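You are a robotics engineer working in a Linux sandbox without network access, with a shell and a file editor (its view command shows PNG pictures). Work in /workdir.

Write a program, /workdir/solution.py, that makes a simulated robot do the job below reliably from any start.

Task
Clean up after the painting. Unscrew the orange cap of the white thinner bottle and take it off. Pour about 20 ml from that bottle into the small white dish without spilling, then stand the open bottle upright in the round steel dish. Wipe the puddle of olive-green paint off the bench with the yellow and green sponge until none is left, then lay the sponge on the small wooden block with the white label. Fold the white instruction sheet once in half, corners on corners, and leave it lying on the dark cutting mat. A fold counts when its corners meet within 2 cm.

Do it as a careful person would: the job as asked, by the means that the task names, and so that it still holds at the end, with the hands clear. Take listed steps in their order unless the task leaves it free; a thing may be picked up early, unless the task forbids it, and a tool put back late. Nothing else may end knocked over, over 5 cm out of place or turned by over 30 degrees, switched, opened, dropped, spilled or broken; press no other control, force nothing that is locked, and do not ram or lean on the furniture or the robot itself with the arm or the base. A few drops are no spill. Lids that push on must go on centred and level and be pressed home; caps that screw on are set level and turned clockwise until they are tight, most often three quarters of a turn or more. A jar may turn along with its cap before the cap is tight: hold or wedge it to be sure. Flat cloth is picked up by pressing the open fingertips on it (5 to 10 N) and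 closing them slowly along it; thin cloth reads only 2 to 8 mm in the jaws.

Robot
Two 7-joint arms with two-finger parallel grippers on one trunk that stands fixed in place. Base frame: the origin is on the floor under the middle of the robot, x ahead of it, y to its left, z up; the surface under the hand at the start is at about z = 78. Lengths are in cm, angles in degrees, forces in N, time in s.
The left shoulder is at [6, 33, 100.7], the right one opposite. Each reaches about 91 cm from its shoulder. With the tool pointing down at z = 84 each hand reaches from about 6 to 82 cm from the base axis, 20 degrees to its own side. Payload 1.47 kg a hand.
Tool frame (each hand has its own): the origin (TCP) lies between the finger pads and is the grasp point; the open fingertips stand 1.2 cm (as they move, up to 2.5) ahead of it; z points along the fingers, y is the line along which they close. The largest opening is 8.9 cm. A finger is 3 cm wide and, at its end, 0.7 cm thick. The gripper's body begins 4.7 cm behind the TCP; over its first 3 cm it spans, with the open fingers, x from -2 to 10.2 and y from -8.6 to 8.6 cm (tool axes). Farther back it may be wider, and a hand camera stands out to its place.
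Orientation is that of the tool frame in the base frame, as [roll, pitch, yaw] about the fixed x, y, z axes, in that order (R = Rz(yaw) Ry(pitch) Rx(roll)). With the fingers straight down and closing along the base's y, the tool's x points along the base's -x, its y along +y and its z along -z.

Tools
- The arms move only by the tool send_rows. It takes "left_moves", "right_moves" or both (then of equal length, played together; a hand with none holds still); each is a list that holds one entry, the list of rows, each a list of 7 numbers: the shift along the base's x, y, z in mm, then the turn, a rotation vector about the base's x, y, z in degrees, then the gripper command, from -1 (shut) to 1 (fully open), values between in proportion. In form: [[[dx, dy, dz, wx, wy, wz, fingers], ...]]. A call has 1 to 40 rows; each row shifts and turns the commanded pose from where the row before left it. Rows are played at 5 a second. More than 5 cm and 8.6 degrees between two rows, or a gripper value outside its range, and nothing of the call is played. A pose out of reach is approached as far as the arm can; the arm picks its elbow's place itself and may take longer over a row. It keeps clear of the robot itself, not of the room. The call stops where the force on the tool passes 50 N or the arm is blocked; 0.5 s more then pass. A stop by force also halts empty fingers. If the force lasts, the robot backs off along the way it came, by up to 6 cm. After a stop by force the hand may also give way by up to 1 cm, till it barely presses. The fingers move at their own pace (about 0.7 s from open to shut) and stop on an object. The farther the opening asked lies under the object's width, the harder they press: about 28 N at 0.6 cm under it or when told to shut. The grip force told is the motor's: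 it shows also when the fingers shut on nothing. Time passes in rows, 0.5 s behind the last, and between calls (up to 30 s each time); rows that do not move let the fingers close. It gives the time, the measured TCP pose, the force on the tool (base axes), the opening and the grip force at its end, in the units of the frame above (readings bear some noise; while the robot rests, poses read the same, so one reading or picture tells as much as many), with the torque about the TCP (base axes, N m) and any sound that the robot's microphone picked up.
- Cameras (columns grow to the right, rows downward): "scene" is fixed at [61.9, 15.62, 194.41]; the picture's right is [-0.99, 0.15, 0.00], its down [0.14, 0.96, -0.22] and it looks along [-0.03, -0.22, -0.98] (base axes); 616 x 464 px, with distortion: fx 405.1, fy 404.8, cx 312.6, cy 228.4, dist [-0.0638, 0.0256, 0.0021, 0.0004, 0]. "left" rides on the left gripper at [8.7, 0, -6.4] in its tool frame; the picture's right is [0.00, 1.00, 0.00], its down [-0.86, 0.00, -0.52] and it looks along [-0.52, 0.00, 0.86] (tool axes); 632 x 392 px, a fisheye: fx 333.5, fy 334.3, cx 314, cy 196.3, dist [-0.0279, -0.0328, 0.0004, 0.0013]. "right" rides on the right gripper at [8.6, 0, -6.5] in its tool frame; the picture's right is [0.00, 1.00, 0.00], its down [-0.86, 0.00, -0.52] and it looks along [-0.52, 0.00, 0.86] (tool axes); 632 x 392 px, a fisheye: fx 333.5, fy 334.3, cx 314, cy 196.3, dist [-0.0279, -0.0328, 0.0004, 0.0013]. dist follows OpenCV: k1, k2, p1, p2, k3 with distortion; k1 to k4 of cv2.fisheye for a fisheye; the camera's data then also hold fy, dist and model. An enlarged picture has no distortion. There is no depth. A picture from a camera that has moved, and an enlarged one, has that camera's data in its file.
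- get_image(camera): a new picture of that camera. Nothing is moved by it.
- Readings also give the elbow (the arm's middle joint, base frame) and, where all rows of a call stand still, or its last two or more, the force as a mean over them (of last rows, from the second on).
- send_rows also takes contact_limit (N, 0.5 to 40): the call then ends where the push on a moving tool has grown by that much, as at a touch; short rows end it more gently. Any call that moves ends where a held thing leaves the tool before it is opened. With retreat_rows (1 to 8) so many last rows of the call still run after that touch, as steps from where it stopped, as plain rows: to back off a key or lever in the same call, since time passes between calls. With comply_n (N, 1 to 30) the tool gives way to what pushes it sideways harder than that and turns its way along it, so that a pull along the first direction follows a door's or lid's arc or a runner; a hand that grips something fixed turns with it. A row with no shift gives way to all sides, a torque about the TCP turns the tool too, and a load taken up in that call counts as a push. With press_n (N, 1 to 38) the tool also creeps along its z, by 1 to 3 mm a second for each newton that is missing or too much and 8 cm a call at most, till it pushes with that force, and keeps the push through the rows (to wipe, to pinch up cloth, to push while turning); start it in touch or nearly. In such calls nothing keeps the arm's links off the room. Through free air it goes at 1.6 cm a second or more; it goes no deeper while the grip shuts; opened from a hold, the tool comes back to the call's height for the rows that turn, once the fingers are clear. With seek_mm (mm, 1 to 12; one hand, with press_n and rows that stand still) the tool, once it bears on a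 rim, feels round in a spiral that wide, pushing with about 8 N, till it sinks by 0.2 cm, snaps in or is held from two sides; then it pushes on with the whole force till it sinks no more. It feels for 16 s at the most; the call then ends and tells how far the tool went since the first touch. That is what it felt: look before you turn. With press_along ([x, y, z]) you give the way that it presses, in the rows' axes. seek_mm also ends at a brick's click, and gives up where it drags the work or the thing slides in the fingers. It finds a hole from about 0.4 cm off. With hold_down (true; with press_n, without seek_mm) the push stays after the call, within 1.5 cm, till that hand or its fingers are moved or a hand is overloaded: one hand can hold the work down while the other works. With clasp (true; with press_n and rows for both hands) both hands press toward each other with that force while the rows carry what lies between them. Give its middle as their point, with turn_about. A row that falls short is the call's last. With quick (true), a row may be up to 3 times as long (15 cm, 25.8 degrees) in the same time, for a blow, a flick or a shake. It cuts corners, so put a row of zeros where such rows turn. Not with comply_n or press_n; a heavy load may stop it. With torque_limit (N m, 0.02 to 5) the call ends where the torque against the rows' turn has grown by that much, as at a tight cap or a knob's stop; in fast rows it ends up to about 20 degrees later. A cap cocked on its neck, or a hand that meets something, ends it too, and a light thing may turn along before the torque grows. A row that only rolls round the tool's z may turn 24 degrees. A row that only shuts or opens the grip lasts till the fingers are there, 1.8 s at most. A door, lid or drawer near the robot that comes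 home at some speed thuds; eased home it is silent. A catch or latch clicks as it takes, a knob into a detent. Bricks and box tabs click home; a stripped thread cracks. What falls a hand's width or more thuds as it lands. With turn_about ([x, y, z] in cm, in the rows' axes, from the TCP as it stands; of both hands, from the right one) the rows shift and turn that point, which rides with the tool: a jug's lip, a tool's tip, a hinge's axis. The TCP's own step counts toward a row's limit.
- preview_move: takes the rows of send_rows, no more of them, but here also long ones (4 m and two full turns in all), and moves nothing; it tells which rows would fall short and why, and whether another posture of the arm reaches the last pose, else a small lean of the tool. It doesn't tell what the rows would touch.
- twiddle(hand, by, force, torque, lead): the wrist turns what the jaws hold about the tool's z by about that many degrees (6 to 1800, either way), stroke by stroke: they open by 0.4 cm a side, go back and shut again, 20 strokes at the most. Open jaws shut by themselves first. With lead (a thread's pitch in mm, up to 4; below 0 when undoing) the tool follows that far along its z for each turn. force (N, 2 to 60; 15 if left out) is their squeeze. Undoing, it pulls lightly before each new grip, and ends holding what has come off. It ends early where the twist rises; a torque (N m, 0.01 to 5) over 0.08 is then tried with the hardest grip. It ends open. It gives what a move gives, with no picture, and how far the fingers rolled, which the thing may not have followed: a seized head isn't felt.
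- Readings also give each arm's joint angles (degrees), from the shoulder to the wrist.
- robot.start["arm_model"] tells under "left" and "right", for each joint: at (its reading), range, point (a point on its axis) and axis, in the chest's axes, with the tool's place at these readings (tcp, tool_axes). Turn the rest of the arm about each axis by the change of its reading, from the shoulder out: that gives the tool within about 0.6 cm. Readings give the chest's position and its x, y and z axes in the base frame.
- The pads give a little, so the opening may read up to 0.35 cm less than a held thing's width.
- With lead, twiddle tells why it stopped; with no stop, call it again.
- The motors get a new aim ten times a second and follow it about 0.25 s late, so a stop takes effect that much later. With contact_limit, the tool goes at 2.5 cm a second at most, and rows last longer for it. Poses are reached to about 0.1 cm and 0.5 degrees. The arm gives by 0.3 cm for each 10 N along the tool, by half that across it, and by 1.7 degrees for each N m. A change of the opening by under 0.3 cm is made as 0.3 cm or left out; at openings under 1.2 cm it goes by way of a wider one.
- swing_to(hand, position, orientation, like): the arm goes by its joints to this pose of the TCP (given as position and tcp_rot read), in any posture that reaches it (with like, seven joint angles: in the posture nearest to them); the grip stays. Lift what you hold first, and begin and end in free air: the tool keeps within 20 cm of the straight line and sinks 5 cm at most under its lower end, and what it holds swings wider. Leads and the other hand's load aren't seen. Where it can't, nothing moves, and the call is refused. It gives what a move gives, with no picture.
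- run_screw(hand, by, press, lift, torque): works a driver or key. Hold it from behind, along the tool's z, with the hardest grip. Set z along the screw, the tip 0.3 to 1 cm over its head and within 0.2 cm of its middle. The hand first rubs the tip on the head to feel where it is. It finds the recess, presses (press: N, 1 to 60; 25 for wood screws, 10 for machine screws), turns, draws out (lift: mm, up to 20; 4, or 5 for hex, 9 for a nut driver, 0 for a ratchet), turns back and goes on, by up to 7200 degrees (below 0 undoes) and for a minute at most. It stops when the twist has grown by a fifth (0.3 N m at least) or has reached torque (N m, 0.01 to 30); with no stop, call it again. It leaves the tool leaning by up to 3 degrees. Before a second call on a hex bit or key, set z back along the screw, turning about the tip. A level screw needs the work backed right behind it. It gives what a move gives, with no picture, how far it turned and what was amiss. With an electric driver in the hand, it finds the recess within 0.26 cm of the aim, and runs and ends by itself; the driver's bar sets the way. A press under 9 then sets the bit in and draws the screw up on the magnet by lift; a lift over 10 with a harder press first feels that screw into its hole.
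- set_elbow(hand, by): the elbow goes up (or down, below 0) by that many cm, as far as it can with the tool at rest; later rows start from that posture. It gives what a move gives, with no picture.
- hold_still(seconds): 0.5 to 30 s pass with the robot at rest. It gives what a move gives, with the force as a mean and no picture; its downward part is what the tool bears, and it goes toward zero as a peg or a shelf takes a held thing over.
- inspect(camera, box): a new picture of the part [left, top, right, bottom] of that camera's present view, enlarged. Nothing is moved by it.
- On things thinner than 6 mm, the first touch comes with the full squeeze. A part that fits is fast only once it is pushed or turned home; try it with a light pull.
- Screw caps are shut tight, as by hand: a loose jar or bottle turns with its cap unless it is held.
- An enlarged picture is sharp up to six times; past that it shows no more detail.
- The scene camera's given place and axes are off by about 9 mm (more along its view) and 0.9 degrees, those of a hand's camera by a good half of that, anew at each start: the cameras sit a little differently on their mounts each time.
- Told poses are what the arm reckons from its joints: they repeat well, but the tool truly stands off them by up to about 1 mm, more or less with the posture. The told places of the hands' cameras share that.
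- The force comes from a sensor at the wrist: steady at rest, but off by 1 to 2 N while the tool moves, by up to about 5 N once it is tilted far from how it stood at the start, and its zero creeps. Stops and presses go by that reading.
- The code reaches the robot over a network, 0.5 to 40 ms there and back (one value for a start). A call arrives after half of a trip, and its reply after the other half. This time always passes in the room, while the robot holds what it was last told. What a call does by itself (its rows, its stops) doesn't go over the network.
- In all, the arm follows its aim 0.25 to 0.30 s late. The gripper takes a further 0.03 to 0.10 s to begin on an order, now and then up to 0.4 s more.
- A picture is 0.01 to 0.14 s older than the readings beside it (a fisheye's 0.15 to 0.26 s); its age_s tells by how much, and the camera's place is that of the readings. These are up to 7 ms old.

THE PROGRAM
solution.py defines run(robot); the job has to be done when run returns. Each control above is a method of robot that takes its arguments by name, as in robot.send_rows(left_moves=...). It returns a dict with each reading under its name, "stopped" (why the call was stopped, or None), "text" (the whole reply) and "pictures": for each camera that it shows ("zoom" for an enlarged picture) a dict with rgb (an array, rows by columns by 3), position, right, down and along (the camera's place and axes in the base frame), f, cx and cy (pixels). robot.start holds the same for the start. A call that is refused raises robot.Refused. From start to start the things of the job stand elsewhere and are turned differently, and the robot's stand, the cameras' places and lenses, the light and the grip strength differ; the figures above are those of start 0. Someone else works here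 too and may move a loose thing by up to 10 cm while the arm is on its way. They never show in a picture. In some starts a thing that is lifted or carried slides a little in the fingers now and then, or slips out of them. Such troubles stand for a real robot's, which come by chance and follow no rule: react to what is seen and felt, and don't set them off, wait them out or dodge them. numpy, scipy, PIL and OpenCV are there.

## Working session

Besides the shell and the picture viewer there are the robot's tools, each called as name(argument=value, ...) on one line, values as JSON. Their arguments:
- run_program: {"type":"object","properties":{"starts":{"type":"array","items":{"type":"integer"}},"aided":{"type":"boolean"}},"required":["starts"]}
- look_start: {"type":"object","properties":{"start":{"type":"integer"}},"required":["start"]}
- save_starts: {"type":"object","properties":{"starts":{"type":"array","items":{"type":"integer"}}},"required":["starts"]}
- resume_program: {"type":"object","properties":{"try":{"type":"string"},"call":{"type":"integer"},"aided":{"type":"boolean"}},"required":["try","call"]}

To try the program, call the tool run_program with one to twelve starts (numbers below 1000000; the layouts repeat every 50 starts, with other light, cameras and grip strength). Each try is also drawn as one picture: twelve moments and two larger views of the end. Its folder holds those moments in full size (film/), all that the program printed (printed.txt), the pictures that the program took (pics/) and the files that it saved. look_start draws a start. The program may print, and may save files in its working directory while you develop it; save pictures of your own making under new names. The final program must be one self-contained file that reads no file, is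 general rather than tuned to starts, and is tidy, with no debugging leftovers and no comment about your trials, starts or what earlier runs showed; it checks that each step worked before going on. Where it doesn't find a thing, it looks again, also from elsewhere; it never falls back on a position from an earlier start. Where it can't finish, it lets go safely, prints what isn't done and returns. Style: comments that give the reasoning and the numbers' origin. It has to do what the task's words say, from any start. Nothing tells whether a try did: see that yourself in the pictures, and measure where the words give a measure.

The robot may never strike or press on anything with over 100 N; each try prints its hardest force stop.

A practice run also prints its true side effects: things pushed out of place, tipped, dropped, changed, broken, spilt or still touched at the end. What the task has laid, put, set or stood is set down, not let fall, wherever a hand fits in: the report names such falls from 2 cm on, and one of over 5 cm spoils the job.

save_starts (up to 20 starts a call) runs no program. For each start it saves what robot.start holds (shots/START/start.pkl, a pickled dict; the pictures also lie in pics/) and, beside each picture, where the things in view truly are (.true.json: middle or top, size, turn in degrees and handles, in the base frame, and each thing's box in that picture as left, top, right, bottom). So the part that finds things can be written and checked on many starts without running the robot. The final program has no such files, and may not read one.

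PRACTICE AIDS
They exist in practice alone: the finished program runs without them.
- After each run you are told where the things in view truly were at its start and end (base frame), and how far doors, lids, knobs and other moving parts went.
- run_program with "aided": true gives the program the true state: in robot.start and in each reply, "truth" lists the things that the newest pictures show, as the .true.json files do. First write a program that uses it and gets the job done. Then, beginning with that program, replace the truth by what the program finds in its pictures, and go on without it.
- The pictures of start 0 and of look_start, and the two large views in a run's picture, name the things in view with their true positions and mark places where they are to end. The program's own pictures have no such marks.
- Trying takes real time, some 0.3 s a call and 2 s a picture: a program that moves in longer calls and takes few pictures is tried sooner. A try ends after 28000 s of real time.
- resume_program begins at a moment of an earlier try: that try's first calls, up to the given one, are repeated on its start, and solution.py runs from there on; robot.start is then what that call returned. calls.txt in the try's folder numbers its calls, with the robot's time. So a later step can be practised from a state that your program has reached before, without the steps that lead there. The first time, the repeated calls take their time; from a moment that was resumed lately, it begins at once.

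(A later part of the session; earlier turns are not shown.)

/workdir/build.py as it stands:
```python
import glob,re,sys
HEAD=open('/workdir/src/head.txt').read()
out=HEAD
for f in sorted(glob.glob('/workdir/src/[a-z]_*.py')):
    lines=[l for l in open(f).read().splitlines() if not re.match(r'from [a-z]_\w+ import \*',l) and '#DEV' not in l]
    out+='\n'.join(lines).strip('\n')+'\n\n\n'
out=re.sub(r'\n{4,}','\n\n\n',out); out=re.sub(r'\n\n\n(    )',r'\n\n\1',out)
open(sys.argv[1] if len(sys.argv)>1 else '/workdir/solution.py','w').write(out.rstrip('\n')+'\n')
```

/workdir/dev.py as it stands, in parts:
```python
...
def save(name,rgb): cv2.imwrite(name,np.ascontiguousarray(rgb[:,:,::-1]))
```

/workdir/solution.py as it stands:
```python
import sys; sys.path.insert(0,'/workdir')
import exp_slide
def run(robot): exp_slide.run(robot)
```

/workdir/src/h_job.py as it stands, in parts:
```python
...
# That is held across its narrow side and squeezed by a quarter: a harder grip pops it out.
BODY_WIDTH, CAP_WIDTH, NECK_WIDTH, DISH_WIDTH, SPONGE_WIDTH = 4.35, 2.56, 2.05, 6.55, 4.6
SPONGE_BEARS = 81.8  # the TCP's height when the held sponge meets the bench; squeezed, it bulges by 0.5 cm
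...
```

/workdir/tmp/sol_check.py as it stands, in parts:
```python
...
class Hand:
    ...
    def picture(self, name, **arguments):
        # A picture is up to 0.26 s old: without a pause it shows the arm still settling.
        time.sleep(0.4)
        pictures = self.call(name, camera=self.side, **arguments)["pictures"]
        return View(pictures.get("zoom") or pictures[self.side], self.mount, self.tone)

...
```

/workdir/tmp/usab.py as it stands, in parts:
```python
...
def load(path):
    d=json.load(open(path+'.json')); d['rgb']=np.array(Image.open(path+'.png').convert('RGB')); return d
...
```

View /workdir/tmp/m.png

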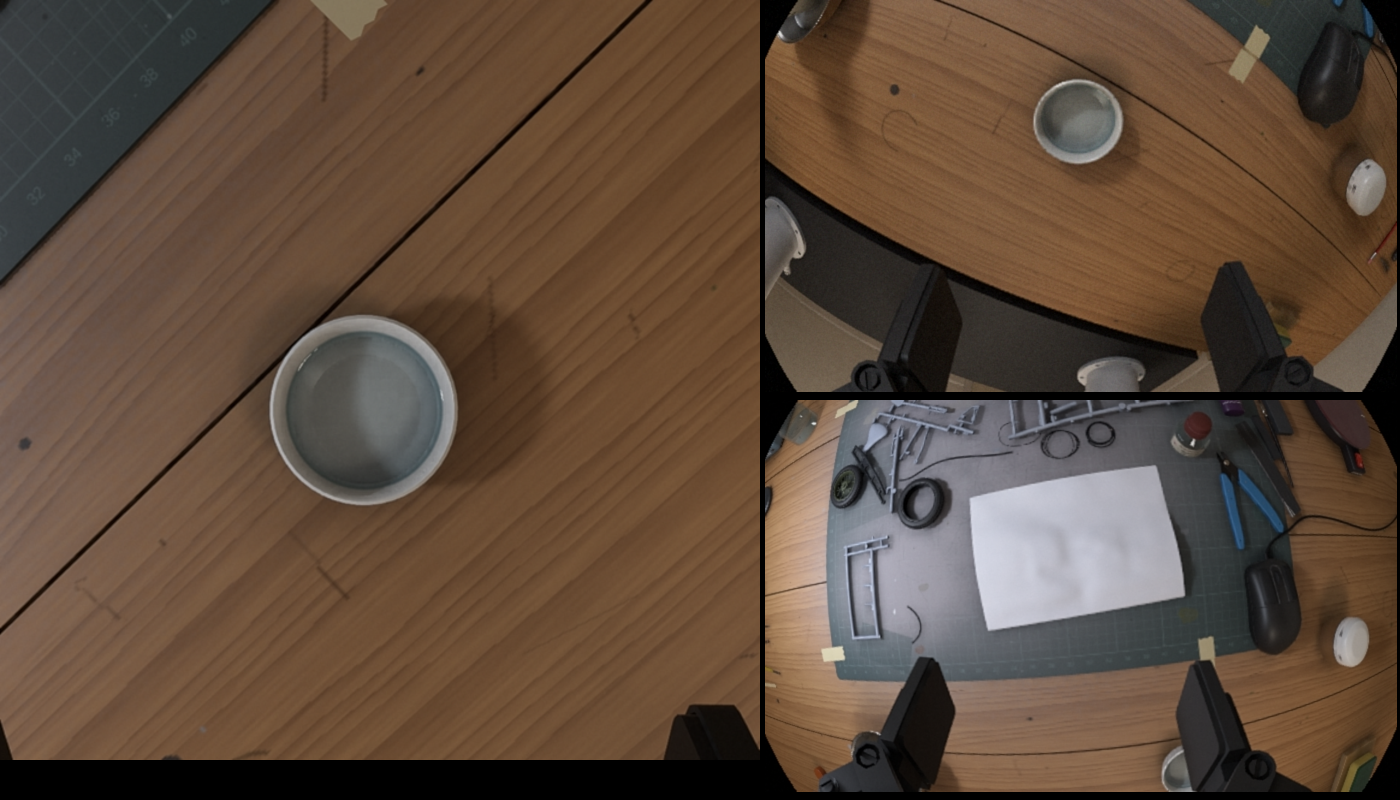

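```bash
cd /workdir; cat > tmp/endcheck.py <<'EOF'
"""First and last scene frame of each try, cropped round the working area; and the last paint picture."""
import sys,glob,json,numpy as np
from PIL import Image,ImageDraw
runs=sys.argv[1:]
W=Image.new('RGB',(5*380,((len(runs)+4)//5)*760))
for i,r in enumerate(runs):
    d=f'/workdir/runs/{r}'; cam=json.load(open(d+'/pics/000_scene.json'))
    zs=sorted(glob.glob(d+'/pics/*_zoom.png'))
    fs=sorted(glob.glob(d+'/film/*.png')); im=Image.open(fs[-1]).convert('RGB')
    p=np.array([44,-3,78.])-cam['position']; l=[p@np.array(cam[k]) for k in('right','down','along')]
    s=400/Image.open(d+'/pics/000_scene.png').size[1]; w=Image.open(d+'/pics/000_scene.png').size[0]
    u=(l[0]/l[2]*cam['f']+cam['cx']-w/2)*s+320; v=(l[1]/l[2]*cam['f']+cam['cy'])*s; h=36/l[2]*cam['f']*s
    c=im.crop((int(u-h),int(v-h),int(u+h),int(v+h))).resize((378,378),Image.LANCZOS); ImageDraw.Draw(c).text((4,4),r,fill='yellow')
    x,y=380*(i%5),760*(i//5); W.paste(c,(x,y)); W.paste(Image.open(zs[-1]).convert('RGB').resize((378,378),Image.LANCZOS),(x,y+380))
W.save('/workdir/tmp/m.png')
EOF
python tmp/endcheck.py 066_start4{0,1,2,3,4,5,6,7,8,9}; sed -i 's/2.05, 6.55, 4.6/2.05, 6.7, 4.6/' src/h_job.py; grep -n "DISH_WIDTH" src/h_job.py
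```

```text
15:BODY_WIDTH, CAP_WIDTH, NECK_WIDTH, DISH_WIDTH, SPONGE_WIDTH = 4.35, 2.56, 2.05, 6.7, 4.6
525:            if not self.take(right, DISH, z, OPEN, 6.2, DISH_WIDTH, cameras):
```

View /workdir/tmp/m.png

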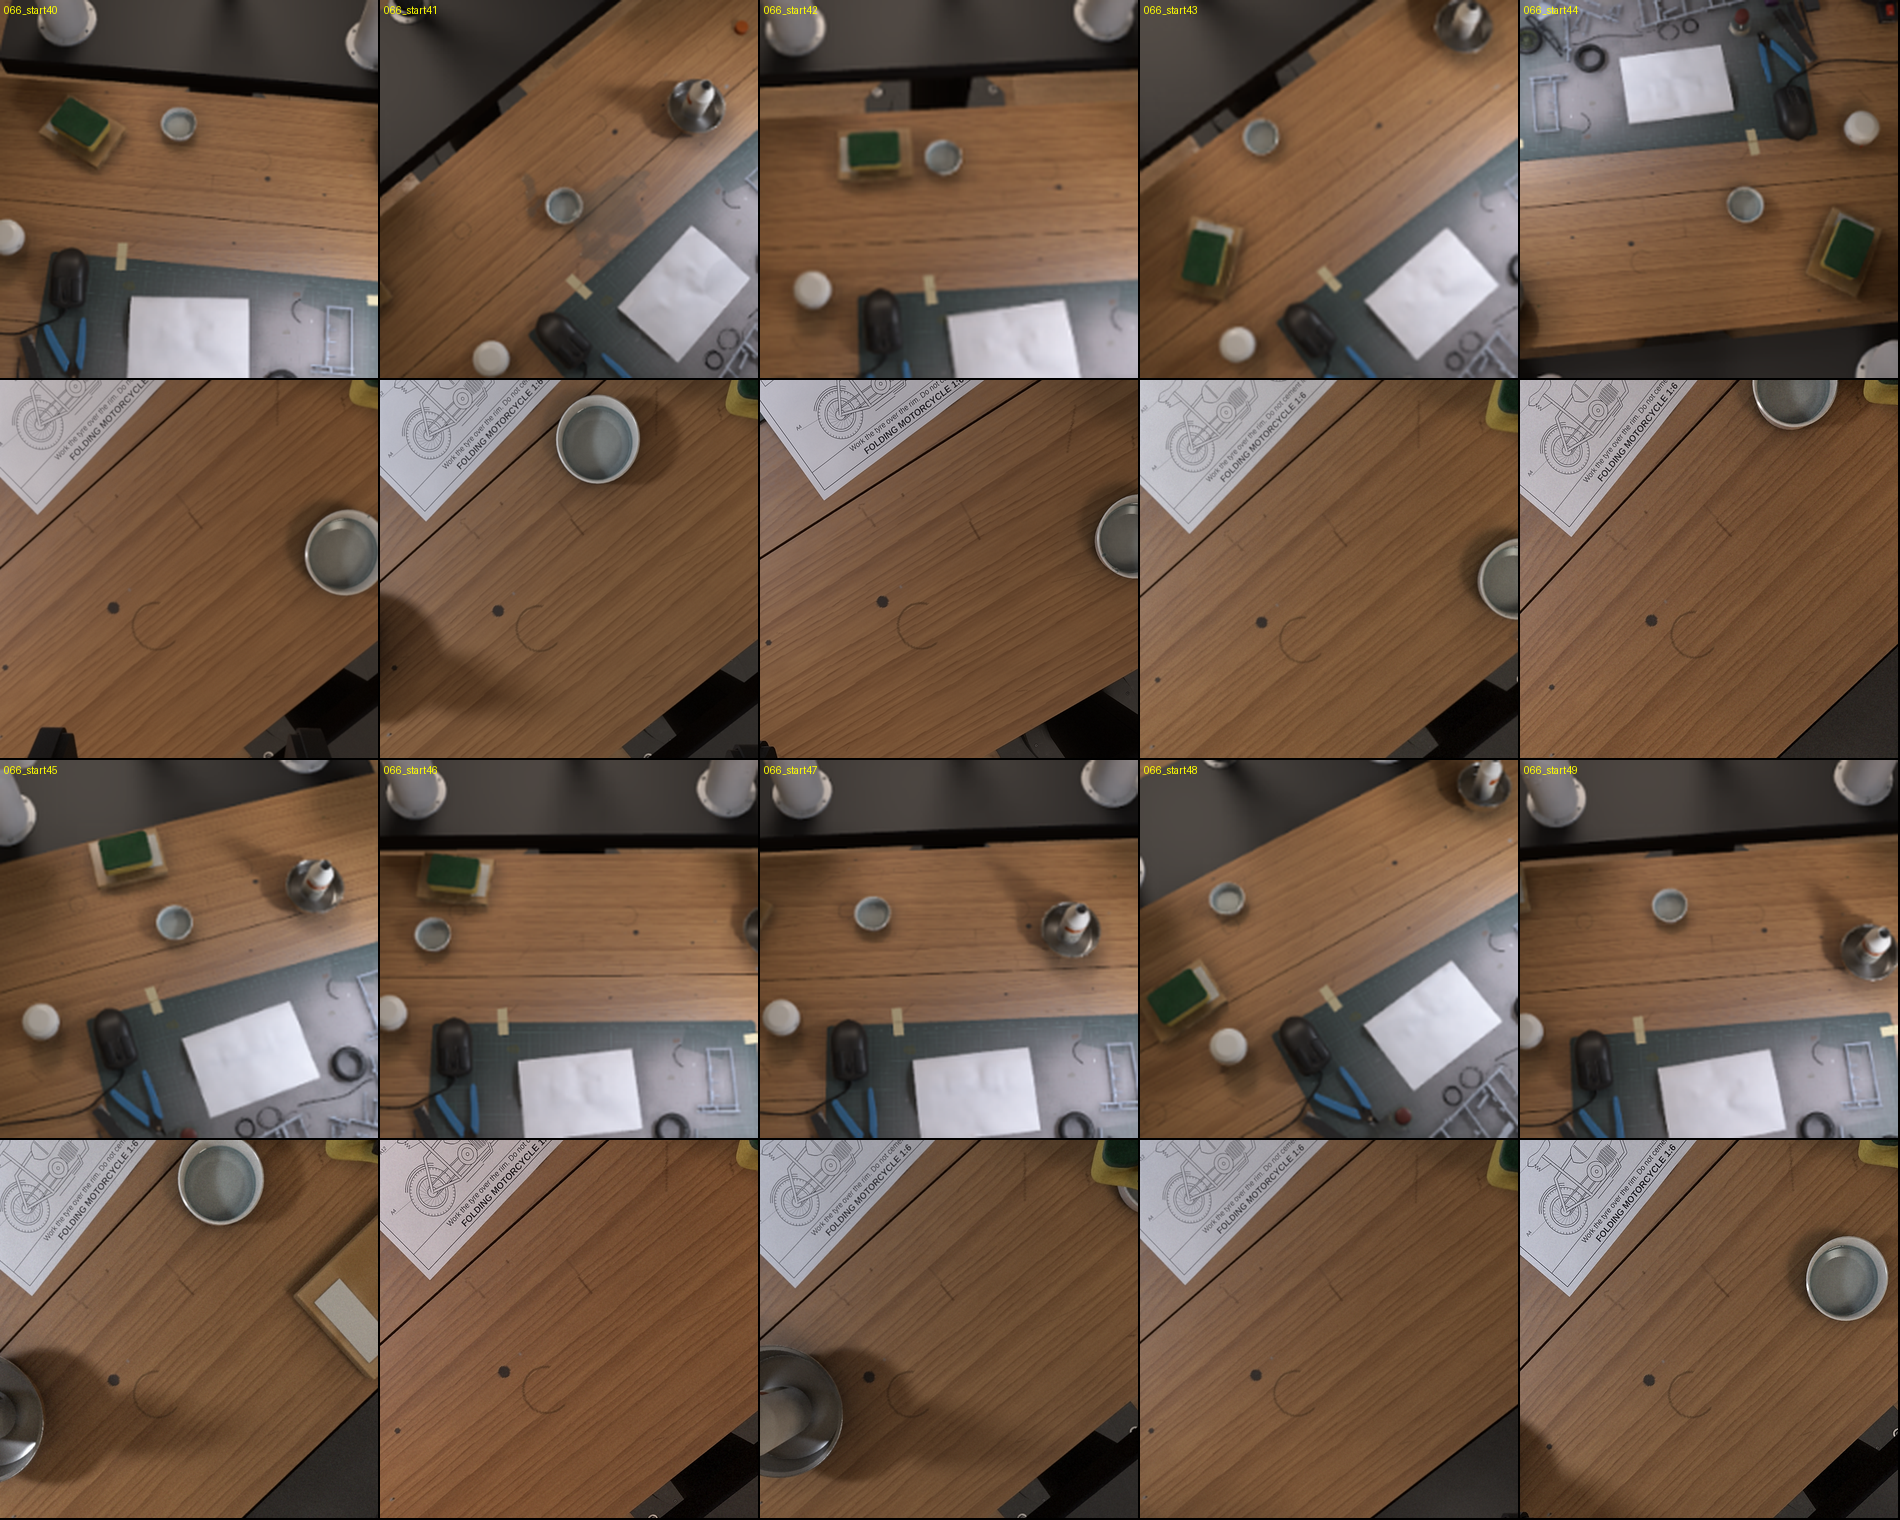

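```bash
cd /workdir && python build.py && python -c "import solution; print('ok')" && wc solution.py && grep -nE "DEV|open\(|pickle|truth" solution.py | head; awk 'length>120' solution.py | wc -l; ls src tmp | head -100
```

```text
ok
 1939 12612 99491 solution.py
0
src:
__pycache__
a_geom.py
b_view.py
c_hand.py
d_calib.py
e_find.py
f_room.py
g_liquid.py
h_job.py
head.txt
i_fold.py
j_run.py

tmp:
alltruth.pkl
c1.py
c2.py
c3.py
c4.py
c5.py
cmpmask.py
counter
d1.py
dense.py
dev_solution.py
e1.py
e2.py
e3.py
e4.py
e5.py
e6.py
ed.py
endcheck.py
fl.sh
hold.py
i_fold_old.py
i_fold_v2.py
k1.py
k2.py
k3.py
kin.py
l1.py
l2.py
layouts.py
logs.sh
lv.py
ly.py
ly2.py
m.png
m1.png
m2.png
mont.py
mounts.pkl
mouth.py
mouthdata.py
mouthfits.pkl
moved.py
p2.py
p3.py
p4.py
plans.py
pr.py
prof.py
rooms.py
showfold.py
showpaint.py
showpaint2.py
sol_check.py
solution_046.py
solution_057.py
solution_066.py
src_033
src_066
src_backup_0815
src_backup_0940
src_backup_1215
src_before_flatten
t1.py
tfall.py
tmouth.py
tmouth2.py
tplan.py
tpour.py
tr2.py
trace.py
usab.py
wl.sh
```

```bash
cd /workdir && cp solution.py tmp/solution_068.py && cp -r src tmp/src_068 && python -m pyflakes solution.py 2>/dev/null | head
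```

```text
(no output)
```

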